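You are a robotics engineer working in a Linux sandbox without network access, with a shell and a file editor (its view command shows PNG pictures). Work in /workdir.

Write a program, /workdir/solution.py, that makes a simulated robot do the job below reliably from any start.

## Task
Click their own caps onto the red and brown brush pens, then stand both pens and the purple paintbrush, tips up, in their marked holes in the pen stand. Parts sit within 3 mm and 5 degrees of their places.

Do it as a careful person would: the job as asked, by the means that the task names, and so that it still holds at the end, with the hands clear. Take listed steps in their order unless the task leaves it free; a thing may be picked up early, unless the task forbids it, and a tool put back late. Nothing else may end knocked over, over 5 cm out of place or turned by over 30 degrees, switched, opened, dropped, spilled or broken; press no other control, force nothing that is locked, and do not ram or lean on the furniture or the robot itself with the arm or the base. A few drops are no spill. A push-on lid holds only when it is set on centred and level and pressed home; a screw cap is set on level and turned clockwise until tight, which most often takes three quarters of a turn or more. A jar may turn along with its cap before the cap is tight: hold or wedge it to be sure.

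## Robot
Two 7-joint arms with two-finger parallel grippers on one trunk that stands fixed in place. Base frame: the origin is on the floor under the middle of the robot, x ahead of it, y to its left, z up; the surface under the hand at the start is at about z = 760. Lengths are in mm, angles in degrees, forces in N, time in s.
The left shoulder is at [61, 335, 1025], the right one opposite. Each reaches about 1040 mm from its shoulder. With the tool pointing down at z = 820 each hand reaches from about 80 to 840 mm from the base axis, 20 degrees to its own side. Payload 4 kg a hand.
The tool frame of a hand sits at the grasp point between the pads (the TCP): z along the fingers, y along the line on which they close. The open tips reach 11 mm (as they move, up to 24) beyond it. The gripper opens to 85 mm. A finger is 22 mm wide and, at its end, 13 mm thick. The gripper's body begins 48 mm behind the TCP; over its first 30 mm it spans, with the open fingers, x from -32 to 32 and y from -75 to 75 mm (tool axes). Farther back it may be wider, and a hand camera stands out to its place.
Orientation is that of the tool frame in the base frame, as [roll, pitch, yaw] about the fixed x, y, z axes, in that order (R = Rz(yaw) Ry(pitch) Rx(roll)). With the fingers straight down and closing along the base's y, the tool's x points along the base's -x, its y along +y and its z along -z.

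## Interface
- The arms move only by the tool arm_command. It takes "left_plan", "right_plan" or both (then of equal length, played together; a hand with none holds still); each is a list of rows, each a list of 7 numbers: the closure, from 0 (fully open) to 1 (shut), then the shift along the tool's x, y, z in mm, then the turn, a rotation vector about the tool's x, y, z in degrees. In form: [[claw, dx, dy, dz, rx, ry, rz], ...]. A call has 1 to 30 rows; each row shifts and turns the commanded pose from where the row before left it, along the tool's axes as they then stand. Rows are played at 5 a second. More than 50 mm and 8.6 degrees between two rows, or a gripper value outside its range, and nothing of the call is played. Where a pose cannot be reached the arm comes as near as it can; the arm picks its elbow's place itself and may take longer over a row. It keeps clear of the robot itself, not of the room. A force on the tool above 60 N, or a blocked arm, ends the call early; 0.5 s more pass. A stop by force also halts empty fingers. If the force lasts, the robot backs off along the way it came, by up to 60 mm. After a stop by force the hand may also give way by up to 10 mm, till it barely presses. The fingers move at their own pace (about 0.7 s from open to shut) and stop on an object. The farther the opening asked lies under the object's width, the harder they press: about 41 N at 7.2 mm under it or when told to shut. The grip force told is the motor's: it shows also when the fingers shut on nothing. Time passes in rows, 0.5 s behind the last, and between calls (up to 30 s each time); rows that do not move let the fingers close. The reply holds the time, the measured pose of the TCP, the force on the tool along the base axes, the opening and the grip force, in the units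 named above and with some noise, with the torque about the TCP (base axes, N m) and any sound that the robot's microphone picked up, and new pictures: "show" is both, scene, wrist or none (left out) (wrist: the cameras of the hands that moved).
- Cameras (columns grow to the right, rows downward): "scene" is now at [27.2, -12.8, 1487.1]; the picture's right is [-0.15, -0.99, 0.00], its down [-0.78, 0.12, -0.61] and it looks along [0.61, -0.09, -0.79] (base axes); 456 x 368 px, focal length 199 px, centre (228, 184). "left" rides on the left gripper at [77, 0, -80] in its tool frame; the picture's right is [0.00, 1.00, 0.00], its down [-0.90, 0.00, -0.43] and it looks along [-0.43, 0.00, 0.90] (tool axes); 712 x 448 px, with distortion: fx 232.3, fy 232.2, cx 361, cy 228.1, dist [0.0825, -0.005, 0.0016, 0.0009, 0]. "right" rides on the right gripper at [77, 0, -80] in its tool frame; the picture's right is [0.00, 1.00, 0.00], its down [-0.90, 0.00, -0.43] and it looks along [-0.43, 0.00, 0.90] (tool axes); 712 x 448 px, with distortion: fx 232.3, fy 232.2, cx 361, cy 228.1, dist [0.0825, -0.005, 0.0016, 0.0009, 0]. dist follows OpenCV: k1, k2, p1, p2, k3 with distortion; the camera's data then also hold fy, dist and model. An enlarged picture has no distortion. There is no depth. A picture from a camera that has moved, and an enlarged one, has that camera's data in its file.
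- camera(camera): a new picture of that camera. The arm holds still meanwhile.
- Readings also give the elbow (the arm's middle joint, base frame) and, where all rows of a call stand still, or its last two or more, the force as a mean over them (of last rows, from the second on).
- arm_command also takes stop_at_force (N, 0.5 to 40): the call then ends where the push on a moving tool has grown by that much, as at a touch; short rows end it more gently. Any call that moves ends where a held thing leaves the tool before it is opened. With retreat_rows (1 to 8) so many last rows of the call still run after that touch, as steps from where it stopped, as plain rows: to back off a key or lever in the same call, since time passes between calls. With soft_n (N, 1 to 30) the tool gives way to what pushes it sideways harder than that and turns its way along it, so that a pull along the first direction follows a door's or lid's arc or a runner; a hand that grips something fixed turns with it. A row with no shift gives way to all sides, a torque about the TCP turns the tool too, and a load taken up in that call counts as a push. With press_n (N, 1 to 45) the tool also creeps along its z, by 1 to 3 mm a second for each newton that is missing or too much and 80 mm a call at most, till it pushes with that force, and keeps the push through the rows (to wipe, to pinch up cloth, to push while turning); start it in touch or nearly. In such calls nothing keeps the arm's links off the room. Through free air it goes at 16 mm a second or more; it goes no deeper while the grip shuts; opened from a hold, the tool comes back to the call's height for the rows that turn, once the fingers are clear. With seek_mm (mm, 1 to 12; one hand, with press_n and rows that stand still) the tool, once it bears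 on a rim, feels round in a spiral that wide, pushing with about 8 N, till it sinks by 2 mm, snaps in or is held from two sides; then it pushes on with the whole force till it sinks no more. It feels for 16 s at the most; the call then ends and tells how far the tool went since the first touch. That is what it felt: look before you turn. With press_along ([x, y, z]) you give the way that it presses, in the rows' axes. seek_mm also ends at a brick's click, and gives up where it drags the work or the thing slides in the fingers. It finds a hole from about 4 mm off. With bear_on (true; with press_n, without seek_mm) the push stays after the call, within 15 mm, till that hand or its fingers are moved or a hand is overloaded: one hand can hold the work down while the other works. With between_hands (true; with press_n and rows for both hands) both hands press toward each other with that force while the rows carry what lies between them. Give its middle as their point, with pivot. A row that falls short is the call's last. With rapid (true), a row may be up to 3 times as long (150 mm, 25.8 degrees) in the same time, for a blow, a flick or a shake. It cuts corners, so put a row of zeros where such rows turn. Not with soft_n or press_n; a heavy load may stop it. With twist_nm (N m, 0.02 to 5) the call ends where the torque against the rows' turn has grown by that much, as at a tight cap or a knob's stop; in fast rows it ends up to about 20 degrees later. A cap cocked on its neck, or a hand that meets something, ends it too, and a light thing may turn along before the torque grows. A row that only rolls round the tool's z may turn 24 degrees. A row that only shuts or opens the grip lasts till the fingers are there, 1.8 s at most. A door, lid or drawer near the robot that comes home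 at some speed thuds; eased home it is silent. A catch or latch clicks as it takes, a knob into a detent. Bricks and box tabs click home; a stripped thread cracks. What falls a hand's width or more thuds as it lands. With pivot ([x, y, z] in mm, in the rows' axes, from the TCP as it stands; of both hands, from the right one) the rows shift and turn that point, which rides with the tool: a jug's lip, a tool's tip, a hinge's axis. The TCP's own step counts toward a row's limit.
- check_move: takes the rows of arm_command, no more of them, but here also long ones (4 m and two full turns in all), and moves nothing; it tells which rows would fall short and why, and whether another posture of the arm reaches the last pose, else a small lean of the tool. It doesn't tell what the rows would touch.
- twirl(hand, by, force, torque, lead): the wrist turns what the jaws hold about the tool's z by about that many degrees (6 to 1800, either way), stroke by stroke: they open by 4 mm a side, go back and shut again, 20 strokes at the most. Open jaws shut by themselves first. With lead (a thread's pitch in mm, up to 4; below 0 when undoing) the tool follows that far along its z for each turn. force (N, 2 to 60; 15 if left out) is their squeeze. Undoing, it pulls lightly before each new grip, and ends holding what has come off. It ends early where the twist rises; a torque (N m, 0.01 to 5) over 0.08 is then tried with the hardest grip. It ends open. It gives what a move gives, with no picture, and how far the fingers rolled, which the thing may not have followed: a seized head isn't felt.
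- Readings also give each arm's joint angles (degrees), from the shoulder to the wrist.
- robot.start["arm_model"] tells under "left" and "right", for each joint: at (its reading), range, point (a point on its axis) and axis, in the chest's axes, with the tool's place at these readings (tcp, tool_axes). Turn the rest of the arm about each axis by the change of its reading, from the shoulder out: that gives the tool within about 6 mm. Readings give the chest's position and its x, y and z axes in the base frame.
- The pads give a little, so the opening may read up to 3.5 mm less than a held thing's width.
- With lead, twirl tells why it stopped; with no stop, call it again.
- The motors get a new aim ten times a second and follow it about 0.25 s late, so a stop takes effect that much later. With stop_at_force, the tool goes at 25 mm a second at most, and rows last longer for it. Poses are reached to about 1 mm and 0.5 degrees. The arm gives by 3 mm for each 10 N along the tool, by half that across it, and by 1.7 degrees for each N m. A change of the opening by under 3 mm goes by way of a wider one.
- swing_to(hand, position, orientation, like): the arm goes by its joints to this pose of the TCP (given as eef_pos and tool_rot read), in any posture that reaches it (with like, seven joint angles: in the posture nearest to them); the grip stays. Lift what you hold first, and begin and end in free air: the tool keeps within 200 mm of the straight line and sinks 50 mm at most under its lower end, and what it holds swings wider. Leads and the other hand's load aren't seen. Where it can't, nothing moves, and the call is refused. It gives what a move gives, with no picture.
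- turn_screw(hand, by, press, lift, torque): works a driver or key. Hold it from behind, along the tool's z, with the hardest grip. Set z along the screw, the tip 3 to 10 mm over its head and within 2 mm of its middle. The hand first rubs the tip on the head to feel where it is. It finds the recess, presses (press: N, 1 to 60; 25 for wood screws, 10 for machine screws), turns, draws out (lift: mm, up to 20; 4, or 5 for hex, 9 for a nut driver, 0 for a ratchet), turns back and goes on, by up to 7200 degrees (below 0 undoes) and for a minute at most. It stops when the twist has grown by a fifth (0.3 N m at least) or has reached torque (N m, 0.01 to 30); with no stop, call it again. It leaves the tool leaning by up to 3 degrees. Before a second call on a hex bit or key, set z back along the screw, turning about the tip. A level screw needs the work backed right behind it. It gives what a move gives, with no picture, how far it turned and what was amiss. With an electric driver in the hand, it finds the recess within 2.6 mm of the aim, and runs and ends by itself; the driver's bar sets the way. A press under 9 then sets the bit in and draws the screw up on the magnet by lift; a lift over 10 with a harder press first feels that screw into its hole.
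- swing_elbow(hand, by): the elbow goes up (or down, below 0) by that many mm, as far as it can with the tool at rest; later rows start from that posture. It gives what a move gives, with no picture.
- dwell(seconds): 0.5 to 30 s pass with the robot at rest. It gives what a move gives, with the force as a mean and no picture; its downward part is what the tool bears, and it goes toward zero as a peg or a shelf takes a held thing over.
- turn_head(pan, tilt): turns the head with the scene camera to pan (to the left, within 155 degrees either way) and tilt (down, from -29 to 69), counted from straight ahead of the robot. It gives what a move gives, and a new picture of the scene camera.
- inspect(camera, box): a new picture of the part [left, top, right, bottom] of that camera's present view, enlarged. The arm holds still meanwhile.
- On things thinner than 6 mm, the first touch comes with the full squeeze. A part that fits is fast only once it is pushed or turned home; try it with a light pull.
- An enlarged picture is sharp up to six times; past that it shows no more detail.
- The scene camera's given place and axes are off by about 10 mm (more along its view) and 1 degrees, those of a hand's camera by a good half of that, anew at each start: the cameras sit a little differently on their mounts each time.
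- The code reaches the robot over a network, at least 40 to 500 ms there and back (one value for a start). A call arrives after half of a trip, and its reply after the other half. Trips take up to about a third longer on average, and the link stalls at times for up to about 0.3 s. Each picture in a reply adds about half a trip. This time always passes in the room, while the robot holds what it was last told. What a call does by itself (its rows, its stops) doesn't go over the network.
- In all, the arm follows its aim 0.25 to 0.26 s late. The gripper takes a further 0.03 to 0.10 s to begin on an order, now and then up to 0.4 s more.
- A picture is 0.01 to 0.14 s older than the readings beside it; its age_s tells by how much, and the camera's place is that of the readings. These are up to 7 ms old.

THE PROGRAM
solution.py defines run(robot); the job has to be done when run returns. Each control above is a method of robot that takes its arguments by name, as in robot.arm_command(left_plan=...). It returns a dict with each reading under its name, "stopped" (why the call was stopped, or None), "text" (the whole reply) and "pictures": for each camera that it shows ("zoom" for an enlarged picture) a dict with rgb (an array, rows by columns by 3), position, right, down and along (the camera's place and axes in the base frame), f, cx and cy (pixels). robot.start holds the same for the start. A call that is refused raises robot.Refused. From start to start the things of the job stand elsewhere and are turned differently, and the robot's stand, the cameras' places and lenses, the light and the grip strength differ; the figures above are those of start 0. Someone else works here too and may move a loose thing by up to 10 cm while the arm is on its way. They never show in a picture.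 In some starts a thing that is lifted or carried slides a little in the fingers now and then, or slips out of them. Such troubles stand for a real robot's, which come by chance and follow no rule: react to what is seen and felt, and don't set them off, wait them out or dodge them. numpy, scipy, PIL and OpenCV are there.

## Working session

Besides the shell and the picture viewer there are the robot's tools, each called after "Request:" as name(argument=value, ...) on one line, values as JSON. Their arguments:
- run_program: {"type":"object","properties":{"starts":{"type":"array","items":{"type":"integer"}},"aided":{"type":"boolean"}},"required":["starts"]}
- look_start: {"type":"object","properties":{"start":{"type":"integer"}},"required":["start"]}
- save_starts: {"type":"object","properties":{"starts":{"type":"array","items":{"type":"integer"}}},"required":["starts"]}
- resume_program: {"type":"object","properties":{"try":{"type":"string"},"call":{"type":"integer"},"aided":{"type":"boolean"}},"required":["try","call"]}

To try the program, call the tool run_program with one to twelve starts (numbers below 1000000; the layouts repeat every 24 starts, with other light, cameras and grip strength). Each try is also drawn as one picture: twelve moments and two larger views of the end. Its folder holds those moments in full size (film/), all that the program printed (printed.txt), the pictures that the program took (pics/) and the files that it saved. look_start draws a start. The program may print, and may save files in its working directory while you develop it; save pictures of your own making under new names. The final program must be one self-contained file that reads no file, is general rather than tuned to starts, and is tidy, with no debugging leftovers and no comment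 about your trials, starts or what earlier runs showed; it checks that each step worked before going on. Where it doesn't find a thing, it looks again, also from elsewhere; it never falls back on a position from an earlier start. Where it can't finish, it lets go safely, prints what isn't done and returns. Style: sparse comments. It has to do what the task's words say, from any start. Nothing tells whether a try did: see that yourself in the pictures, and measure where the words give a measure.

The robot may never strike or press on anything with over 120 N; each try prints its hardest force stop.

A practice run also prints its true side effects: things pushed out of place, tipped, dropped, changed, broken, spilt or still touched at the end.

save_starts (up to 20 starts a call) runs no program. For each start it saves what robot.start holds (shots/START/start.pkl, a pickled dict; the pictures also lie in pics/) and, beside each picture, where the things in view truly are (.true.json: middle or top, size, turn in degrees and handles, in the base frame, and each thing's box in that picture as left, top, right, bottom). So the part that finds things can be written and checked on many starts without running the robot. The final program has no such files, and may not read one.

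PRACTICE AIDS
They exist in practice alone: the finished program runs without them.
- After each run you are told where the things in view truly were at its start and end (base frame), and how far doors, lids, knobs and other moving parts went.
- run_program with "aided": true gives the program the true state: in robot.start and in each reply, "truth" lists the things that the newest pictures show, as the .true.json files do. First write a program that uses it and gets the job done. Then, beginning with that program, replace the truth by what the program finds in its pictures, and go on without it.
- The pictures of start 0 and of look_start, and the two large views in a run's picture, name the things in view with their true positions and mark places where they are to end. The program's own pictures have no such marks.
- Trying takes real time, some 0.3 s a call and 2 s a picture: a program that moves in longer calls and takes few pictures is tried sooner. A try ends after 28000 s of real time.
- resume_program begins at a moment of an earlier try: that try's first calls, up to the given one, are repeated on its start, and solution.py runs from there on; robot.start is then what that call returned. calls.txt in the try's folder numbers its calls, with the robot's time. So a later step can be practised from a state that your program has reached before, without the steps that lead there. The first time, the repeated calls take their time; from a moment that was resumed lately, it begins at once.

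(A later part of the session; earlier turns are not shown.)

Request:
run_program(starts=[0,9,10,11,12,13,14,15,16,17], aided=true)

```text
start 0: the program ran to its end; ended at 904 s after 478 calls; force stops 0; side effects: none; picture: runs/012_start0/film.png
truly, at the start (base frame, mm): red brush pen middle [511.0, 88.0, 765.0], turned -156.0 degrees; brown brush pen middle [510.0, 58.0, 765.0], turned -156.0 degrees; round paintbrush middle [540.0, -147.0, 770.0], turned -70.0 degrees; red pen cap middle [696.0, 14.0, 766.0], turned 18.0 degrees; brown pen cap middle [675.0, 19.0, 767.0], turned 21.0 degrees; pen stand middle [400.0, -340.0, 781.0], turned -90.0 degrees; stained paper towel middle [613.0, 148.0, 764.0]; sketchbook cover middle [598.0, -269.0, 764.0], turned to -0.0 degrees (shut 180.0, open 0.0); black brush pen middle [586.0, 299.0, 766.0], turned -94.0 degrees; blue brush pen middle [580.0, 329.0, 766.0], turned -94.0 degrees; sketchbook middle [595.0, -57.0, 764.0], turned -89.0 degrees; black pen cap middle [637.0, 297.0, 767.0], turned -94.0 degrees; green brush pen middle [586.0, 357.0, 766.0], turned -91.0 degrees; blue pen cap middle [631.0, 328.0, 767.0], turned -94.0 degrees; set square middle [763.0, 158.0, 785.0], turned -87.0 degrees; yellow brush pen middle [580.0, 389.0, 766.0], turned -92.0 degrees
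truly, at the end (base frame, mm): red brush pen middle [400.0, -299.0, 835.0], turned 110.0 degrees; brown brush pen middle [401.0, -340.0, 835.0], turned 97.0 degrees; round paintbrush middle [400.0, -382.0, 863.0], turned -179.0 degrees; red pen cap middle [400.0, -298.0, 886.0], turned 43.0 degrees; brown pen cap middle [400.0, -340.0, 886.0], turned 165.0 degrees; pen stand middle [400.0, -340.0, 781.0], turned -90.0 degrees; mixing dish middle [540.0, -465.0, 765.0], turned -86.0 degrees; watercolour block middle [565.0, 535.0, 765.0], turned -93.0 degrees; sponge middle [550.0, -610.0, 776.0]; yellow brush pen middle [580.0, 389.0, 766.0], turned -92.0 degrees; green brush pen middle [586.0, 357.0, 766.0], turned -91.0 degrees; blue brush pen middle [580.0, 329.0, 766.0], turned -94.0 degrees; black brush pen middle [586.0, 299.0, 766.0], turned -94.0 degrees; yellow pen cap middle [631.0, 390.0, 767.0], turned -92.0 degrees; rinse jar middle [675.0, -435.0, 807.0], turned -90.0 degrees; green pen cap middle [637.0, 358.0, 767.0], turned -91.0 degrees
truly, parts that move: sketchbook cover turns from 180 (shut) to 0 (open) degrees: -0 at the start, -0 to -0 on the way, -0 at the end; supply box lid turns from 0 (shut) to 125 (open) degrees: -0 at the start, -0 to -0 on the way, -0 at the end
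Setback: no clear way for the left hand
Both pens are capped, and all three stand in their holes.

start 9: the program ran to its end; ended at 1074 s after 505 calls; force stops 0; side effects: none; picture: runs/012_start9/film.png
truly, at the start (base frame, mm): red brush pen middle [511.0, 238.0, 765.0], turned -156.0 degrees; brown brush pen middle [511.0, 184.0, 765.0], turned -153.0 degrees; round paintbrush middle [544.0, 27.0, 770.0], turned -67.0 degrees; red pen cap middle [696.0, 164.0, 766.0], turned 18.0 degrees; brown pen cap middle [677.0, 155.0, 767.0], turned 25.0 degrees; pen stand middle [400.0, -190.0, 781.0], turned -90.0 degrees; stained paper towel middle [613.0, 298.0, 764.0]; sketchbook cover middle [607.0, -93.0, 764.0], turned to -0.0 degrees (shut 180.0, open 0.0); black brush pen middle [586.0, 449.0, 766.0], turned -94.0 degrees; mixing dish middle [540.0, -315.0, 765.0], turned -86.0 degrees; blue brush pen middle [580.0, 479.0, 766.0], turned -94.0 degrees; green brush pen middle [586.0, 507.0, 766.0], turned -91.0 degrees; rinse jar middle [675.0, -285.0, 807.0], turned -90.0 degrees; black pen cap middle [637.0, 447.0, 767.0], turned -94.0 degrees; blue pen cap middle [631.0, 478.0, 767.0], turned -94.0 degrees; sketchbook middle [595.0, 119.0, 764.0], turned -87.0 degrees
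truly, at the end (base frame, mm): red brush pen middle [400.0, -148.0, 835.0], turned 106.0 degrees; brown brush pen middle [400.0, -189.0, 835.0], turned 98.0 degrees; round paintbrush middle [400.0, -231.0, 863.0], turned 106.0 degrees; red pen cap middle [400.0, -147.0, 886.0], turned 92.0 degrees; brown pen cap middle [401.0, -189.0, 886.0], turned 17.0 degrees; sponge middle [550.0, -460.0, 776.0]; blue brush pen middle [580.0, 479.0, 766.0], turned -94.0 degrees; masking tape middle [560.0, -580.0, 769.0], turned -90.0 degrees; yellow brush pen middle [580.0, 539.0, 766.0], turned -92.0 degrees; green brush pen middle [586.0, 507.0, 766.0], turned -91.0 degrees; black brush pen middle [586.0, 449.0, 766.0], turned -94.0 degrees; mixing dish middle [540.0, -315.0, 765.0], turned -86.0 degrees; pen stand middle [400.0, -190.0, 781.0], turned -90.0 degrees; blue pen cap middle [631.0, 478.0, 767.0], turned -94.0 degrees; yellow pen cap middle [631.0, 540.0, 767.0], turned -92.0 degrees; green pen cap middle [637.0, 508.0, 767.0], turned -91.0 degrees
truly, parts that move: sketchbook cover turns from 180 (shut) to 0 (open) degrees: -0 at the start, -0 to -0 on the way, -0 at the end
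Setback: no clear way for the left hand
Both pens are capped, and all three stand in their holes.

start 10: the program ran to its end; ended at 1009 s after 475 calls; force stops 0; side effects: none; picture: runs/012_start10/film.png
truly, at the start (base frame, mm): red brush pen middle [561.0, 138.0, 765.0], turned -156.0 degrees; brown brush pen middle [561.0, 84.0, 765.0], turned -153.0 degrees; round paintbrush middle [594.0, -73.0, 770.0], turned -67.0 degrees; red pen cap middle [746.0, 64.0, 766.0], turned 18.0 degrees; brown pen cap middle [727.0, 55.0, 767.0], turned 25.0 degrees; pen stand middle [450.0, -290.0, 781.0], turned -90.0 degrees; sketchbook cover middle [657.0, -193.0, 764.0], turned to -0.0 degrees (shut 180.0, open 0.0); stained paper towel middle [663.0, 198.0, 764.0]; sketchbook middle [645.0, 19.0, 764.0], turned -87.0 degrees; black brush pen middle [636.0, 349.0, 766.0], turned -94.0 degrees; blue brush pen middle [630.0, 379.0, 766.0], turned -94.0 degrees
truly, at the end (base frame, mm): red brush pen middle [451.0, -248.0, 835.0], turned 121.0 degrees; brown brush pen middle [449.0, -290.0, 835.0], turned 119.0 degrees; round paintbrush middle [448.0, -331.0, 863.0], turned 118.0 degrees; red pen cap middle [451.0, -247.0, 886.0], turned 58.0 degrees; brown pen cap middle [450.0, -289.0, 886.0], turned 61.0 degrees; pen stand middle [450.0, -290.0, 781.0], turned -90.0 degrees; mixing dish middle [590.0, -415.0, 765.0], turned -86.0 degrees; sponge middle [600.0, -560.0, 776.0]; yellow brush pen middle [630.0, 439.0, 766.0], turned -92.0 degrees; watercolour block middle [615.0, 585.0, 765.0], turned -93.0 degrees; green brush pen middle [636.0, 407.0, 766.0], turned -91.0 degrees; blue brush pen middle [630.0, 379.0, 766.0],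 turned -94.0 degrees; black brush pen middle [636.0, 349.0, 766.0], turned -94.0 degrees; masking tape middle [610.0, -680.0, 769.0], turned -90.0 degrees; yellow pen cap middle [681.0, 440.0, 767.0], turned -92.0 degrees
truly, parts that move: sketchbook cover turns from 180 (shut) to 0 (open) degrees: -0 at the start, -0 to -0 on the way, -0 at the end; supply box lid turns from 0 (shut) to 125 (open) degrees: -0 at the start, -0 to -0 on the way, -0 at the end; paint box lid turns from 0 (shut) to 180 (open) degrees: 180 at the start, 180 to 180 on the way, 180 at the end
Both pens are capped, and all three stand in their holes.

start 11: the program ran to its end; ended at 841 s after 438 calls; force stops 0; side effects: none; picture: runs/012_start11/film.png
truly, at the start (base frame, mm): red brush pen middle [511.0, 187.0, 765.0], turned -156.0 degrees; brown brush pen middle [512.0, 134.0, 765.0], turned -153.0 degrees; round paintbrush middle [544.0, -23.0, 770.0], turned -67.0 degrees; red pen cap middle [696.0, 114.0, 766.0], turned 17.0 degrees; brown pen cap middle [677.0, 104.0, 767.0], turned 25.0 degrees; pen stand middle [400.0, -240.0, 781.0], turned -90.0 degrees; sketchbook cover middle [607.0, -143.0, 764.0], turned to -0.0 degrees (shut 180.0, open 0.0); sketchbook middle [595.0, 68.0, 764.0], turned -87.0 degrees; stained paper towel middle [613.0, 248.0, 764.0]; mixing dish middle [540.0, -365.0, 765.0], turned -86.0 degrees; rinse jar middle [675.0, -335.0, 807.0], turned -90.0 degrees; ochre ink pencil middle [703.0, -27.0, 764.0], turned 3.0 degrees; black brush pen middle [587.0, 399.0, 766.0], turned -94.0 degrees; sky paint cake middle [746.0, -130.0, 769.0], turned -89.0 degrees; emerald paint cake middle [746.0, -152.0, 769.0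], turned -91.0 degrees; green paint cake middle [746.0, -174.0, 769.0], turned -88.0 degrees
truly, at the end (base frame, mm): red brush pen middle [400.0, -198.0, 835.0], turned 108.0 degrees; brown brush pen middle [400.0, -240.0, 835.0], turned 102.0 degrees; round paintbrush middle [400.0, -281.0, 863.0], turned 101.0 degrees; red pen cap middle [401.0, -198.0, 886.0], turned 44.0 degrees; brown pen cap middle [399.0, -239.0, 886.0], turned 135.0 degrees; sponge middle [550.0, -510.0, 776.0]; pen stand middle [400.0, -240.0, 781.0], turned -90.0 degrees; yellow brush pen middle [581.0, 489.0, 766.0], turned -92.0 degrees; mixing dish middle [540.0, -365.0, 765.0], turned -86.0 degrees; blue brush pen middle [581.0, 429.0, 766.0], turned -94.0 degrees; green brush pen middle [587.0, 457.0, 766.0], turned -91.0 degrees; black brush pen middle [587.0, 399.0, 766.0], turned -94.0 degrees; masking tape middle [560.0, -630.0, 769.0], turned -90.0 degrees; watercolour block middle [565.0, 635.0, 765.0], turned -93.0 degrees; yellow pen cap middle [631.0, 489.0, 767.0], turned -92.0 degrees; blue pen cap middle [631.0, 428.0, 767.0], turned -94.0 degrees
truly, parts that move: sketchbook cover turns from 180 (shut) to 0 (open) degrees: -0 at the start, -0 to -0 on the way, -0 at the end; supply box lid turns from 0 (shut) to 125 (open) degrees: -0 at the start, -0 to -0 on the way, -0 at the end
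Both pens are capped, and all three stand in their holes.

start 12: the program ran to its end; ended at 991 s after 450 calls; force stops 0; side effects: none; picture: runs/012_start12/film.png
truly, at the start (base frame, mm): red brush pen middle [511.0, 137.0, 765.0], turned -156.0 degrees; brown brush pen middle [512.0, 84.0, 765.0], turned -153.0 degrees; round paintbrush middle [544.0, -73.0, 770.0], turned -67.0 degrees; red pen cap middle [696.0, 64.0, 766.0], turned 17.0 degrees; brown pen cap middle [677.0, 54.0, 767.0], turned 25.0 degrees; pen stand middle [400.0, -290.0, 781.0], turned -90.0 degrees; sketchbook cover middle [607.0, -193.0, 764.0], turned to -0.0 degrees (shut 180.0, open 0.0); sketchbook middle [595.0, 18.0, 764.0], turned -87.0 degrees; stained paper towel middle [613.0, 198.0, 764.0]; black brush pen middle [587.0, 349.0, 766.0], turned -94.0 degrees; ochre ink pencil middle [703.0, -77.0, 764.0], turned 3.0 degrees; mixing dish middle [540.0, -415.0, 765.0], turned -86.0 degrees; blue brush pen middle [581.0, 379.0, 766.0], turned -94.0 degrees; sky paint cake middle [746.0, -180.0, 769.0], turned -89.0 degrees; rinse jar middle [675.0, -385.0, 807.0], turned -90.0 degrees; black pen cap middle [637.0, 347.0, 767.0], turned -94.0 degrees
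truly, at the end (base frame, mm): red brush pen middle [400.0, -248.0, 835.0], turned 111.0 degrees; brown brush pen middle [399.0, -290.0, 835.0], turned 40.0 degrees; round paintbrush middle [400.0, -331.0, 863.0], turned 135.0 degrees; red pen cap middle [400.0, -248.0, 886.0], turned 43.0 degrees; brown pen cap middle [400.0, -291.0, 886.0], turned -37.0 degrees; pen stand middle [400.0, -290.0, 781.0], turned -90.0 degrees; sponge middle [550.0, -560.0, 776.0]; mixing dish middle [540.0, -415.0, 765.0], turned -86.0 degrees; yellow brush pen middle [581.0, 439.0, 766.0], turned -92.0 degrees; watercolour block middle [565.0, 585.0, 765.0], turned -93.0 degrees; green brush pen middle [587.0, 407.0, 766.0], turned -91.0 degrees; blue brush pen middle [581.0, 379.0, 766.0], turned -94.0 degrees; black brush pen middle [587.0, 349.0, 766.0], turned -94.0 degrees; masking tape middle [560.0, -680.0, 769.0], turned -90.0 degrees; yellow pen cap middle [631.0, 439.0, 767.0], turned -92.0 degrees; green pen cap middle [637.0, 408.0, 767.0], turned -91.0 degrees
truly, parts that move: sketchbook cover turns from 180 (shut) to 0 (open) degrees: -0 at the start, -0 to -0 on the way, -0 at the end; supply box lid turns from 0 (shut) to 125 (open) degrees: -0 at the start, -0 to -0 on the way, -0 at the end
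Setback: no clear way for the left hand
Both pens are capped, and all three stand in their holes.

start 13: the program ran to its end; ended at 967 s after 473 calls; force stops 0; side effects: none; picture: runs/012_start13/film.png
truly, at the start (base frame, mm): red brush pen middle [511.0, 87.0, 765.0], turned -156.0 degrees; brown brush pen middle [511.0, 34.0, 765.0], turned -153.0 degrees; round paintbrush middle [544.0, -123.0, 770.0], turned -67.0 degrees; red pen cap middle [696.0, 14.0, 766.0], turned 17.0 degrees; brown pen cap middle [677.0, 4.0, 767.0], turned 25.0 degrees; pen stand middle [400.0, -340.0, 781.0], turned -90.0 degrees; sketchbook cover middle [607.0, -243.0, 764.0], turned to -0.0 degrees (shut 180.0, open 0.0); stained paper towel middle [613.0, 148.0, 764.0]; black brush pen middle [587.0, 299.0, 766.0], turned -94.0 degrees; sketchbook middle [595.0, -32.0, 764.0], turned -87.0 degrees; rinse jar middle [675.0, -435.0, 807.0], turned -90.0 degrees; mixing dish middle [540.0, -465.0, 765.0], turned -86.0 degrees; blue brush pen middle [581.0, 329.0, 766.0], turned -94.0 degrees; ochre ink pencil middle [703.0, -127.0, 764.0], turned 3.0 degrees; black pen cap middle [637.0, 297.0, 767.0], turned -94.0 degrees; emerald paint cake middle [746.0, -252.0, 769.0], turned -91.0 degrees
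truly, at the end (base frame, mm): red brush pen middle [400.0, -299.0, 835.0], turned 108.0 degrees; brown brush pen middle [400.0, -340.0, 835.0], turned 110.0 degrees; round paintbrush middle [400.0, -382.0, 863.0], turned 115.0 degrees; red pen cap middle [400.0, -298.0, 886.0], turned 44.0 degrees; brown pen cap middle [401.0, -340.0, 886.0], turned 46.0 degrees; pen stand middle [400.0, -340.0, 781.0], turned -90.0 degrees; mixing dish middle [540.0, -465.0, 765.0], turned -86.0 degrees; watercolour block middle [565.0, 535.0, 765.0], turned -93.0 degrees; sponge middle [550.0, -610.0, 776.0]; yellow brush pen middle [581.0, 389.0, 766.0], turned -92.0 degrees; green brush pen middle [587.0, 357.0, 766.0], turned -91.0 degrees; blue brush pen middle [581.0, 329.0, 766.0], turned -94.0 degrees; black brush pen middle [587.0, 299.0, 766.0], turned -94.0 degrees; yellow pen cap middle [631.0, 389.0, 767.0], turned -92.0 degrees; rinse jar middle [675.0, -435.0, 807.0], turned -90.0 degrees; masking tape middle [560.0, -730.0, 769.0], turned -90.0 degrees
truly, parts that move: sketchbook cover turns from 180 (shut) to 0 (open) degrees: -0 at the start, -0 to -0 on the way, -0 at the end; supply box lid turns from 0 (shut) to 125 (open) degrees: -0 at the start, -0 to -0 on the way, -0 at the end; paint box lid turns from 0 (shut) to 180 (open) degrees: 180 at the start, 180 to 180 on the way, 180 at the end
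Both pens are capped, and all three stand in their holes.

start 14: the program ran to its end; ended at 1031 s after 501 calls; force stops 0; side effects: none; picture: runs/012_start14/film.png
truly, at the start (base frame, mm): red brush pen middle [511.0, 287.0, 765.0], turned -156.0 degrees; brown brush pen middle [512.0, 234.0, 765.0], turned -153.0 degrees; round paintbrush middle [544.0, 77.0, 770.0], turned -67.0 degrees; red pen cap middle [696.0, 214.0, 766.0], turned 17.0 degrees; brown pen cap middle [677.0, 204.0, 767.0], turned 25.0 degrees; stained paper towel middle [613.0, 348.0, 764.0]; pen stand middle [400.0, -140.0, 781.0], turned -90.0 degrees; sketchbook middle [595.0, 168.0, 764.0], turned -87.0 degrees; black brush pen middle [587.0, 499.0, 766.0], turned -94.0 degrees; blue brush pen middle [581.0, 529.0, 766.0], turned -94.0 degrees; set square middle [763.0, 357.0, 785.0], turned -87.0 degrees; black pen cap middle [637.0, 497.0, 767.0], turned -94.0 degrees; sketchbook cover middle [607.0, -43.0, 764.0], turned to -0.0 degrees (shut 180.0, open 0.0); blue pen cap middle [631.0, 528.0, 767.0], turned -94.0 degrees; green brush pen middle [587.0, 557.0, 766.0], turned -91.0 degrees; mixing dish middle [540.0, -265.0, 765.0], turned -86.0 degrees
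truly, at the end (base frame, mm): red brush pen middle [401.0, -98.0, 835.0], turned 100.0 degrees; brown brush pen middle [401.0, -140.0, 835.0], turned 106.0 degrees; round paintbrush middle [400.0, -181.0, 863.0], turned 164.0 degrees; red pen cap middle [402.0, -98.0, 886.0], turned 45.0 degrees; brown pen cap middle [402.0, -139.0, 886.0], turned 44.0 degrees; sponge middle [550.0, -410.0, 776.0]; masking tape middle [560.0, -530.0, 769.0], turned -90.0 degrees; blue brush pen middle [581.0, 529.0, 766.0], turned -94.0 degrees; black brush pen middle [587.0, 499.0, 766.0], turned -94.0 degrees; green brush pen middle [587.0, 557.0, 766.0], turned -91.0 degrees; yellow brush pen middle [581.0, 589.0, 766.0], turned -92.0 degrees; mixing dish middle [540.0, -265.0, 765.0], turned -86.0 degrees; blue pen cap middle [631.0, 528.0, 767.0], turned -94.0 degrees; black pen cap middle [637.0, 497.0, 767.0], turned -94.0 degrees; stained paper towel middle [613.0, 348.0, 764.0]; pen stand middle [400.0, -140.0, 781.0], turned -90.0 degrees
truly, parts that move: sketchbook cover turns from 180 (shut) to 0 (open) degrees: -0 at the start, -0 to -0 on the way, -0 at the end; supply box lid turns from 0 (shut) to 125 (open) degrees: -0 at the start, -0 to -0 on the way, -0 at the end
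Setback: no clear way for the left hand
Both pens are capped, and all three stand in their holes.

start 15: the program ran to its end; ended at 1222 s after 552 calls; force stops 0; side effects: none; picture: runs/012_start15/film.png
truly, at the start (base frame, mm): red brush pen middle [511.0, 238.0, 765.0], turned -156.0 degrees; brown brush pen middle [511.0, 184.0, 765.0], turned -153.0 degrees; round paintbrush middle [544.0, 27.0, 770.0], turned -67.0 degrees; red pen cap middle [696.0, 164.0, 766.0], turned 18.0 degrees; brown pen cap middle [677.0, 155.0, 767.0], turned 25.0 degrees; pen stand middle [400.0, -190.0, 781.0], turned -90.0 degrees; sketchbook cover middle [607.0, -93.0, 764.0], turned to -0.0 degrees (shut 180.0, open 0.0); stained paper towel middle [613.0, 298.0, 764.0]; sketchbook middle [595.0, 119.0, 764.0], turned -87.0 degrees; black brush pen middle [586.0, 449.0, 766.0], turned -94.0 degrees; blue brush pen middle [580.0, 479.0, 766.0], turned -94.0 degrees; mixing dish middle [540.0, -315.0, 765.0], turned -86.0 degrees; black pen cap middle [637.0, 447.0, 767.0], turned -94.0 degrees; green brush pen middle [586.0, 507.0, 766.0], turned -91.0 degrees; blue pen cap middle [631.0, 478.0, 767.0], turned -94.0 degrees; ochre ink pencil middle [703.0, 23.0, 764.0], turned 3.0 degrees
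truly, at the end (base frame, mm): red brush pen middle [400.0, -147.0, 835.0], turned 115.0 degrees; brown brush pen middle [400.0, -189.0, 835.0], turned 112.0 degrees; round paintbrush middle [400.0, -231.0, 863.0], turned 105.0 degrees; red pen cap middle [400.0, -146.0, 886.0], turned 102.0 degrees; brown pen cap middle [400.0, -189.0, 886.0], turned 45.0 degrees; sponge middle [550.0, -460.0, 776.0]; blue brush pen middle [580.0, 479.0, 766.0], turned -94.0 degrees; masking tape middle [560.0, -580.0, 769.0], turned -90.0 degrees; yellow brush pen middle [580.0, 539.0, 766.0], turned -92.0 degrees; green brush pen middle [586.0, 507.0, 766.0], turned -91.0 degrees; black brush pen middle [586.0, 449.0, 766.0], turned -94.0 degrees; mixing dish middle [540.0, -315.0, 765.0], turned -86.0 degrees; pen stand middle [400.0, -190.0, 781.0], turned -90.0 degrees; blue pen cap middle [631.0, 478.0, 767.0], turned -94.0 degrees; black pen cap middle [637.0, 447.0, 767.0], turned -94.0 degrees; watercolour block middle [565.0, 685.0, 765.0], turned -93.0 degrees
truly, parts that move: sketchbook cover turns from 180 (shut) to 0 (open) degrees: -0 at the start, -0 to -0 on the way, -0 at the end; supply box lid turns from 0 (shut) to 125 (open) degrees: -0 at the start, -0 to -0 on the way, -0 at the end; desk fan vanes turns from 0 (shut) to 180 (open) degrees: 0 at the start, 0 to 0 on the way, 0 at the end
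Setback: no clear way for the left hand
Setback: the purple paintbrush can't be found
Both pens are capped, and all three stand in their holes.

start 16: the program ran to its end; ended at 839 s after 453 calls; force stops 0; side effects: none; picture: runs/012_start16/film.png
truly, at the start (base frame, mm): red brush pen middle [561.0, 137.0, 765.0], turned -156.0 degrees; brown brush pen middle [562.0, 84.0, 765.0], turned -153.0 degrees; round paintbrush middle [594.0, -73.0, 770.0], turned -67.0 degrees; red pen cap middle [746.0, 64.0, 766.0], turned 17.0 degrees; brown pen cap middle [727.0, 54.0, 767.0], turned 25.0 degrees; pen stand middle [450.0, -290.0, 781.0], turned -90.0 degrees; sketchbook cover middle [657.0, -193.0, 764.0], turned to -0.0 degrees (shut 180.0, open 0.0); mixing dish middle [590.0, -415.0, 765.0], turned -86.0 degrees; rinse jar middle [725.0, -385.0, 807.0], turned -90.0 degrees; stained paper towel middle [663.0, 198.0, 764.0]; sketchbook middle [645.0, 18.0, 764.0], turned -87.0 degrees; ochre paint cake middle [796.0, -246.0, 769.0], turned -90.0 degrees; green paint cake middle [796.0, -224.0, 769.0], turned -88.0 degrees; sienna paint cake middle [796.0, -268.0, 769.0], turned -89.0 degrees; emerald paint cake middle [796.0, -202.0, 769.0], turned -91.0 degrees; grey paint cake middle [796.0, -290.0, 769.0], turned -92.0 degrees
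truly, at the end (base frame, mm): red brush pen middle [450.0, -248.0, 835.0], turned 118.0 degrees; brown brush pen middle [449.0, -290.0, 835.0], turned 108.0 degrees; round paintbrush middle [450.0, -332.0, 863.0], turned 116.0 degrees; red pen cap middle [451.0, -248.0, 886.0], turned 14.0 degrees; brown pen cap middle [450.0, -290.0, 886.0], turned 29.0 degrees; pen stand middle [450.0, -290.0, 781.0], turned -90.0 degrees; mixing dish middle [590.0, -415.0, 765.0], turned -86.0 degrees; sponge middle [600.0, -560.0, 776.0]; yellow brush pen middle [631.0, 439.0, 766.0], turned -92.0 degrees; watercolour block middle [615.0, 585.0, 765.0], turned -93.0 degrees; green brush pen middle [637.0, 407.0, 766.0], turned -91.0 degrees; blue brush pen middle [631.0, 379.0, 766.0], turned -94.0 degrees; black brush pen middle [637.0, 349.0, 766.0], turned -94.0 degrees; masking tape middle [610.0, -680.0, 769.0], turned -90.0 degrees; yellow pen cap middle [681.0, 439.0, 767.0], turned -92.0 degrees
truly, parts that move: sketchbook cover turns from 180 (shut) to 0 (open) degrees: -0 at the start, -0 to -0 on the way, -0 at the end; supply box lid turns from 0 (shut) to 125 (open) degrees: -0 at the start, -0 to -0 on the way, -0 at the end; paint box lid turns from 0 (shut) to 180 (open) degrees: 180 at the start, 180 to 180 on the way, 180 at the end
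Both pens are capped, and all three stand in their holes.

start 17: the program ran to its end; ended at 858 s after 460 calls; force stops 0; side effects: none; picture: runs/012_start17/film.png
truly, at the start (base frame, mm): red brush pen middle [511.0, 187.0, 765.0], turned -156.0 degrees; brown brush pen middle [512.0, 134.0, 765.0], turned -153.0 degrees; round paintbrush middle [544.0, -23.0, 770.0], turned -67.0 degrees; red pen cap middle [696.0, 114.0, 766.0], turned 17.0 degrees; brown pen cap middle [677.0, 104.0, 767.0], turned 25.0 degrees; stained paper towel middle [613.0, 248.0, 764.0]; black brush pen middle [587.0, 399.0, 766.0], turned -94.0 degrees; pen stand middle [400.0, -240.0, 781.0], turned -90.0 degrees; blue brush pen middle [581.0, 429.0, 766.0], turned -94.0 degrees; black pen cap middle [637.0, 397.0, 767.0], turned -94.0 degrees; green brush pen middle [587.0, 457.0, 766.0], turned -91.0 degrees; sketchbook cover middle [607.0, -143.0, 764.0], turned to -0.0 degrees (shut 180.0, open 0.0); blue pen cap middle [631.0, 428.0, 767.0], turned -94.0 degrees; yellow brush pen middle [581.0, 489.0, 766.0], turned -92.0 degrees; sketchbook middle [595.0, 68.0, 764.0], turned -87.0 degrees; set square middle [763.0, 257.0, 785.0], turned -87.0 degrees
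truly, at the end (base frame, mm): red brush pen middle [400.0, -197.0, 835.0], turned 106.0 degrees; brown brush pen middle [400.0, -239.0, 835.0], turned 103.0 degrees; round paintbrush middle [401.0, -281.0, 863.0], turned 128.0 degrees; red pen cap middle [400.0, -197.0, 886.0], turned 47.0 degrees; brown pen cap middle [399.0, -239.0, 886.0], turned 134.0 degrees; sponge middle [550.0, -510.0, 776.0]; pen stand middle [400.0, -240.0, 781.0], turned -90.0 degrees; yellow brush pen middle [581.0, 489.0, 766.0], turned -92.0 degrees; mixing dish middle [540.0, -365.0, 765.0], turned -86.0 degrees; blue brush pen middle [581.0, 429.0, 766.0], turned -94.0 degrees; green brush pen middle [587.0, 457.0, 766.0], turned -91.0 degrees; black brush pen middle [587.0, 399.0, 766.0], turned -94.0 degrees; masking tape middle [560.0, -630.0, 769.0], turned -90.0 degrees; watercolour block middle [565.0, 635.0, 765.0], turned -93.0 degrees; yellow pen cap middle [631.0, 489.0, 767.0], turned -92.0 degrees; blue pen cap middle [631.0, 428.0, 767.0], turned -94.0 degrees
truly, parts that move: sketchbook cover turns from 180 (shut) to 0 (open) degrees: -0 at the start, -0 to -0 on the way, -0 at the end; supply box lid turns from 0 (shut) to 125 (open) degrees: -0 at the start, -0 to -0 on the way, -0 at the end
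Setback: no clear way for the left hand
Both pens are capped, and all three stand in their holes.
```

```bash
cd /workdir && ls && ls runs | tail -30 && wc -l dev/p*.py && cat build.sh && cat dev/lg.sh
```

```text
__pycache__
build.sh
cams.py
dev
m.png
m2.png
pics
runs
shots
solution.py
start0
tab.py
009_start1
009_start11
009_start12
009_start13
009_start15
009_start16
009_start2
009_start21
009_start5
009_start6
009_start7
010_start3
011_start0
011_start1
011_start2
011_start4
011_start5
011_start6
011_start7
011_start8
012_start0
012_start10
012_start11
012_start12
012_start13
012_start14
012_start15
012_start16
012_start17
012_start9
  140 dev/p0_base.py
  149 dev/p1_view.py
  275 dev/p3_find.py
  220 dev/p4_hand.py
  592 dev/p5_job.py
 1376 total
#!/bin/bash
cd /workdir; cat dev/p0_base.py dev/p1_view.py dev/p3_find.py dev/p4_hand.py dev/p5_job.py "$@" > solution.py; python3 -m py_compile solution.py && wc -l solution.py
#!/bin/bash
# usage: lg.sh rundir  -> condensed log without motion lines
grep -v '^ *\. ' runs/$1/log.txt | cut -c1-${2:-190}
```

```bash
cd /workdir && cat dev/p0_base.py dev/p4_hand.py
```

```text
import contextlib
import dataclasses
import functools
import itertools

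import cv2
import numpy as np
from scipy import ndimage
from scipy.optimize import least_squares
from scipy.spatial.transform import Rotation

X, Y, Z = np.eye(3)


class Trouble(Exception):
    """A step didn't work; the caller may look again and retry."""


class Dropped(Trouble):
    def __init__(self, rod):
        super().__init__(f"the {rod} slipped out of the fingers")
        self.rod = rod


def unit(v):
    return np.asarray(v, float) / (np.linalg.norm(v) + 1e-12)


def turn(axis, degrees):
    return cv2.Rodrigues(unit(axis) * np.radians(degrees))[0]


def turn_vector(R):
    return Rotation.from_matrix(R).as_rotvec(degrees=True)


def angle(a, b):
    return np.degrees(np.arccos(np.clip(unit(a) @ unit(b), -1, 1)))


def heading(degrees):
    return turn(Z, degrees) @ X


def flat(v):
    return np.array([v[0], v[1], 0.0])


def frame(x, z):
    """Axes with this x, and z as near to the given one as can be."""
    x = unit(x)
    z = unit(z - (z @ x) * x)
    return np.column_stack([x, np.cross(z, x), z])


def downward(x, pitch=0):
    """Tool axes with the fingers down and the camera toward x; a positive pitch points them forward."""
    return frame(flat(x), -Z) @ turn(Y, pitch)


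def listed(v):
    return [float(a) for a in v]


# ---------------------------------------------------------------- arms

def finger_reach(gap):
    """How far the fingertips stand out beyond the TCP."""
    return 24 - 13 * (np.clip(gap, 0, 85) / 85) ** 2.7


class Chain:
    """An arm's joints: forward kinematics and a choice of roomy postures."""

    def __init__(self, model, origin, axes):
        self.at = np.array(model["at"])
        self.limits = np.array(model["range"])
        self.axes = np.array(model["axis"]) @ axes
        self.points = np.array(model["point"]) @ axes + origin
        self.tcp = np.array(model["tcp"]) @ axes + origin
        self.tool = (np.array(model["tool_axes"]) @ axes).T
        tcp, self.upright_tool, points, straight = self.forward(np.zeros(7))
        self.signs = np.sign([a[1] if i % 2 else a[2] for i, a in enumerate(straight)])
        self.shoulder = np.array([*points[0, :2], points[1, 2]])
        self.lengths = np.diff([*points[1::2, 2], tcp[2]])
        self.side = np.sign(self.shoulder[1])

    def forward(self, q):
        R, t, points, axes = np.eye(3), np.zeros(3), [], []
        for axis, point, change in zip(self.axes, self.points, q - self.at):
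            points.append(R @ point + t)
            axes.append(R @ axis)
            step = turn(axis, change)
            t, R = t + R @ (point - step @ point), R @ step
        return R @ self.tcp + t, R @ self.tool, np.array(points), axes

    def postures(self, p, R):
        """Joint angles that reach a pose, each with a cost for being cramped."""
        upper, fore, hand = self.lengths
        wrist = p - hand * R[:, 2]
        span = np.linalg.norm(wrist - self.shoulder)
        if not 265 < span < upper + fore - 6:
            return []
        line = (wrist - self.shoulder) / span
        along = (upper ** 2 - fore ** 2 + span ** 2) / (2 * span)
        up = unit(Z - line[2] * line)
        found = []
        for swivel in range(-20, 81, 10):
            out = turn(line, -self.side * swivel) @ up
            elbow = self.shoulder + along * line + np.sqrt(upper ** 2 - along ** 2) * out
            u = (elbow - self.shoulder) / upper
            q1, q2 = np.degrees([np.arctan2(u[1], u[0]), np.arccos(u[2])])
            if abs(q1) > 125:
                q1, q2 = q1 - np.copysign(180, q1), -q2
            A = turn(Z, q1) @ turn(Y, q2)
            f = A.T @ (wrist - elbow) / fore
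            q3, q4 = np.degrees([np.arctan2(f[1], f[0]), np.arccos(f[2])])
            B = (A @ turn(Z, q3) @ turn(Y, q4)).T @ R @ self.upright_tool.T
            q5, q7 = np.degrees([np.arctan2(B[1, 2], B[0, 2]), np.arctan2(B[2, 1], -B[2, 0])])
            q6 = np.degrees(np.arccos(np.clip(B[2, 2], -1, 1)))
            for wrist_angles in ((q5, q6, q7), (q5 % 360 - 180, -q6, q7 % 360 - 180)):
                q = np.array([q1, q2, q3, q4, *wrist_angles]) * self.signs
                room = np.minimum(q - self.limits[:, 0], self.limits[:, 1] - q)
                if room.min() > 4 and elbow[2] > self.shoulder[2] - 20:
                    cost = ((swivel - 25) / 40) ** 2 + 6 * (np.maximum(0, 1 - room / 25) ** 2).sum()
                    cost += 6 * max(0, 1 - q6 / 30) ** 2 + 4 * max(0, 1 - abs(q2) / 15) ** 2
                    found.append((cost + (q[4] / 120) ** 4, q))
        return found

    def balls(self, q, gap):
        """Spheres (x, y, z, radius) that cover the gripper, its camera, the wrist and the forearm."""
        p, R, points, _ = self.forward(q)
        half = gap / 2
        fingers = [(0, side * y, z, r) for side in (-1, 1) for y, z, r in (
            (half + 6, finger_reach(gap) - 10, 13), (half + 7, -6, 14), (half + 12, -24, 17),
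            (half + 18, -42, 20), (half / 2 + 30, -65, 22))]
        balls = np.array(fingers + [(0, 0, -85, 42), (77, 0, -82, 22), (45, 0, -105, 28)]
                         + [(0, 0, z, 48) for z in (-130, -180, -230, -280)], float)
        balls[:, :3] = p + balls[:, :3] @ R.T
        return np.vstack([balls, np.column_stack([np.linspace(points[5], points[3], 6), np.full(6, 55)])])


# ---------------------------------------------------------------- hands

def room_between(a, b):
    """The least gap between two sets of spheres."""
    return (np.linalg.norm(a[:, None, :3] - b[:, :3], axis=-1) - a[:, 3:] - b[:, 3]).min(initial=500)


class Rig:
    """The robot with its latest readings, and what its hands have to keep clear of."""

    def __init__(self, robot):
        self.robot, self.reading = robot, dict(robot.start)
        self.level, self.snaps = 760.0, 0
        self.obstacles = np.zeros((0, 4))
        self.hands = [Hand(self, name) for name in ("left", "right")]

    def call(self, control, **arguments):
        try:
            reply = getattr(self.robot, control)(**arguments)
        except self.robot.Refused as refusal:
            raise Trouble(f"{control} was refused: {refusal}") from None
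        self.reading.update(reply)
        self.snaps += "snap" in reply["text"]
        return reply

    def view(self, picture, hand):
        return View(picture, hand.mount, [box for h in self.hands for box in gripper_boxes(h.p, h.R, h.gap)])


class Hand:
    """One arm with its gripper and camera.

    `load` is the rod that it holds, in the tool's frame, and `spot` a bare place where that can be put down.
    """

    def __init__(self, rig, name):
        start = rig.reading
        self.rig, self.name, self.closure = rig, name, 0.0
        self.load = self.spot = None
        self.chain = Chain(start["arm_model"][name], np.array(start["chest position"]),
                           np.array(start["chest axes"]))
        self.mount = Mount()
        self.lens = dict(start["pictures"][name])
        self.lens["position"] = np.array(self.lens["position"]) - self.p
        self.lens.update({key: self.R.T @ self.lens[key] for key in ("position", "right", "along")})

    def read(self, key):
        return np.array(self.rig.reading[f"{self.name}_{key}"], float)

    @property
    def p(self):
        return self.read("eef_pos")

    @property
    def R(self):
        return Rotation.from_euler("xyz", self.read("tool_rot"), degrees=True).as_matrix()

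    @property
    def q(self):
        return self.read("joint angles")

    @property
    def gap(self):
        return float(self.read("finger_gap"))

    @property
    def held(self):
        return self.load.carried(self.p, self.R)

    def note(self, rod):
        """Remembers where the held rod sits in the fingers."""
        self.load = rod.carried(-self.R.T @ self.p, self.R.T)

    def check_load(self):
        if self.load and self.gap < 3:
            lost, self.load = self.held, None
            raise Dropped(lost)

    # planning

    def posture(self, p, R):
        """The best joint angles for a pose and their cost, which is infinite if it's out of reach."""
        found = [(cost + abs(q - self.q).max() / 150, q) for cost, q in self.chain.postures(p, R)]
        return min(found, key=lambda entry: entry[0], default=(np.inf, None))

    def balls(self, q, gap):
        balls = self.chain.balls(q, gap)
        if not self.load:
            return balls
        rod = self.load.carried(*self.chain.forward(q)[:2])
        return np.vstack([balls, np.column_stack([rod.at(np.linspace(0, rod.length, 12)), np.full(12, 7)])])

    def clearance(self, q, gap=None, others=True):
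        """How far the hand and its load would keep from the stand and the other arm, and from the desk."""
        balls = self.balls(q, self.gap if gap is None else gap)
        things = [hand.balls(hand.q, hand.gap) for hand in self.rig.hands if others and hand is not self]
        return room_between(balls, np.vstack([self.rig.obstacles, *things])), \
            (balls[:, 2] - balls[:, 3]).min() - self.rig.level

    def leg(self, start, end, depth=3):
        """Postures up to `end` between which the joints keep the tool near a straight line."""
        (a, *_), (b, *_), (middle, R, *_) = (self.chain.forward(q) for q in (start, end, (start + end) / 2))
        if depth and np.linalg.norm(middle - (a + b) / 2) > 12:
            found = [q for _, q in self.chain.postures((a + b) / 2, R)]
            q = min(found, key=lambda q: abs(q - (start + end) / 2).max(), default=None)
            if q is not None and abs(q - (start + end) / 2).max() < 45:
                return self.leg(start, q, depth - 1) + self.leg(q, end, depth - 1)
        return [end]

    def route(self, goal, headroom):
        """Postures on the way to the goal, no higher than it takes to keep clear."""
        ends = [self.chain.forward(q)[:2] for q in (self.q, goal)]
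        wanted = np.min([self.clearance(self.q), self.clearance(goal), (30, headroom)], 0) - 5
        options = []
        for altitude in self.rig.level + np.array([0, 90, 150, 210, 280, 350]):
            raised = [min((q for _, q in self.chain.postures(np.array([*p[:2], altitude]), R)),
                          key=lambda q: abs(q - near).max(), default=None)
                      for (p, R), near in zip(ends, (self.q, goal)) if p[2] < altitude - 10]
            stops = [self.q] + [q for q in raised if q is not None] + [goal]
            path = [q for a, b in zip(stops, stops[1:]) for q in self.leg(a, b)]
            room = np.min([self.clearance(q) for a, b in zip([self.q] + path, path)
                           for q in np.linspace(a, b, 2 + int(abs(b - a).max() / 4))], 0)
            if (room >= wanted).all():
                return path
            if (room >= np.minimum(wanted, (8, max(headroom - 25, 15)))).all():
                options.append(((wanted - room).max(), path))
        if not options:
            raise Trouble(f"no clear way for the {self.name} hand")
        return min(options, key=lambda option: option[0])[1]

    # moving

    def swing(self, p, R, like=None):
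        """A short move by the joints, which ends more exactly than rows do."""
        try:
            reply = self.rig.call("swing_to", hand=self.name, position=listed(p),
                                  orientation=listed(Rotation.from_matrix(R).as_euler("xyz", degrees=True)),
                                  like=listed(self.q if like is None else like))
            stopped = reply["stopped"]
        except Trouble:
            stopped = self.move(p, R, stop_at_force=10)
        self.check_load()
        if stopped or np.linalg.norm(self.p - p) > 8:
            raise Trouble(f"the {self.name} hand didn't get there: {stopped}")

    def travel(self, p, R, headroom=40):
        goal = self.posture(p, R)[1]
        if goal is None:
            raise Trouble(f"a pose is out of the {self.name} hand's reach")
        for q in self.route(goal, headroom)[:-1]:
            self.swing(*self.chain.forward(q)[:2], q)
        self.swing(p, R, goal)

    def move(self, p, R=None, speed=100, rest=0, **options):
        """A straight move by rows; gives the reason if it was cut short."""
        shift = p - self.p
        spin = np.zeros(3) if R is None else turn_vector(self.R.T @ R)
        count = int(np.ceil(max(5 * np.linalg.norm(shift) / speed, np.linalg.norm(spin) / 8, 1)))
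        axes = (self.R @ turn(spin, np.linalg.norm(spin) * k / count) for k in range(count))
        return self.play([[*A.T @ shift / count, *spin / count] for A in axes] + [[0] * 6] * rest, **options)

    def play(self, steps, **options):
        rows = [listed([self.closure, *step]) for step in steps]
        for i in range(0, len(rows), 30):
            reply = self.rig.call("arm_command", **{self.name + "_plan": rows[i:i + 30]}, **options)
            self.check_load()
            if reply["stopped"] or "out of reach" in reply["text"]:
                return reply["stopped"] or "out of reach"
        return None

    def open_to(self, gap):
        closure = float(np.clip(1 - gap / 85, 0, 1))
        if closure != self.closure:
            self.closure, self.load = closure, None
            self.play([[0] * 6] * 2)

    def park(self):
        side = self.chain.side
        place = np.array([330, side * 480, self.rig.level + 270])
        if np.linalg.norm(self.p - place) > 10:
            self.travel(place, downward(heading(180 + side * 20)), 110)

    # looking

    def picture(self, points=None):
        """The camera's whole view, or the part round these places enlarged."""
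        if points is None:
            return self.rig.view(self.rig.call("camera", camera=self.name)["pictures"][self.name], self)
        whole = dict(self.lens, **{key: self.R @ self.lens[key] for key in ("position", "right", "along")})
        whole["position"] = whole["position"] + self.p
        pixels = View(whole, self.mount, []).project(points)
        size = np.array(whole["rgb"].shape[1::-1])
        low = np.clip(pixels.min(0) - 12, 0, size - 70)
        high = np.clip(pixels.max(0) + 12, low + 70, size)
        reply = self.rig.call("inspect", camera=self.name, box=[int(v) for v in (*low, *high)])
        return self.rig.view(reply["pictures"]["zoom"], self)

    def vantage(self, target, distance, outlooks, aims=((-0.17, 0, 1),), headroom=100):
        """The cheapest pose with the camera that far from the target, along one of the outlooks (the best first)."""
        eye = self.lens["position"]
        options = []
        for (rank, outlook), aim, roll in itertools.product(enumerate(outlooks), map(unit, aims), range(0, 360, 30)):
            R = frame(-outlook, heading(roll)) @ frame(aim, X).T
            p = target + distance * outlook - R @ eye
            cost, q = self.posture(p, R)
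            if q is not None:
                options.append((cost + rank / 2 + (angle(R[:, 2], -Z) / 30) ** 2, p, R, q))
        for cost, p, R, q in sorted(options, key=lambda option: option[0]):
            if (np.array(self.clearance(q, 85)) > (25, headroom)).all():
                return cost, p, R
        return np.inf, None, None

    def look_from(self, target, distance, outlooks, **options):
        cost, p, R = self.vantage(target, distance, outlooks, **options)
        if p is None:
            raise Trouble(f"the {self.name} hand can't get a view")
        self.open_to(85)
        self.travel(p, R, options.get("headroom", 100))
```

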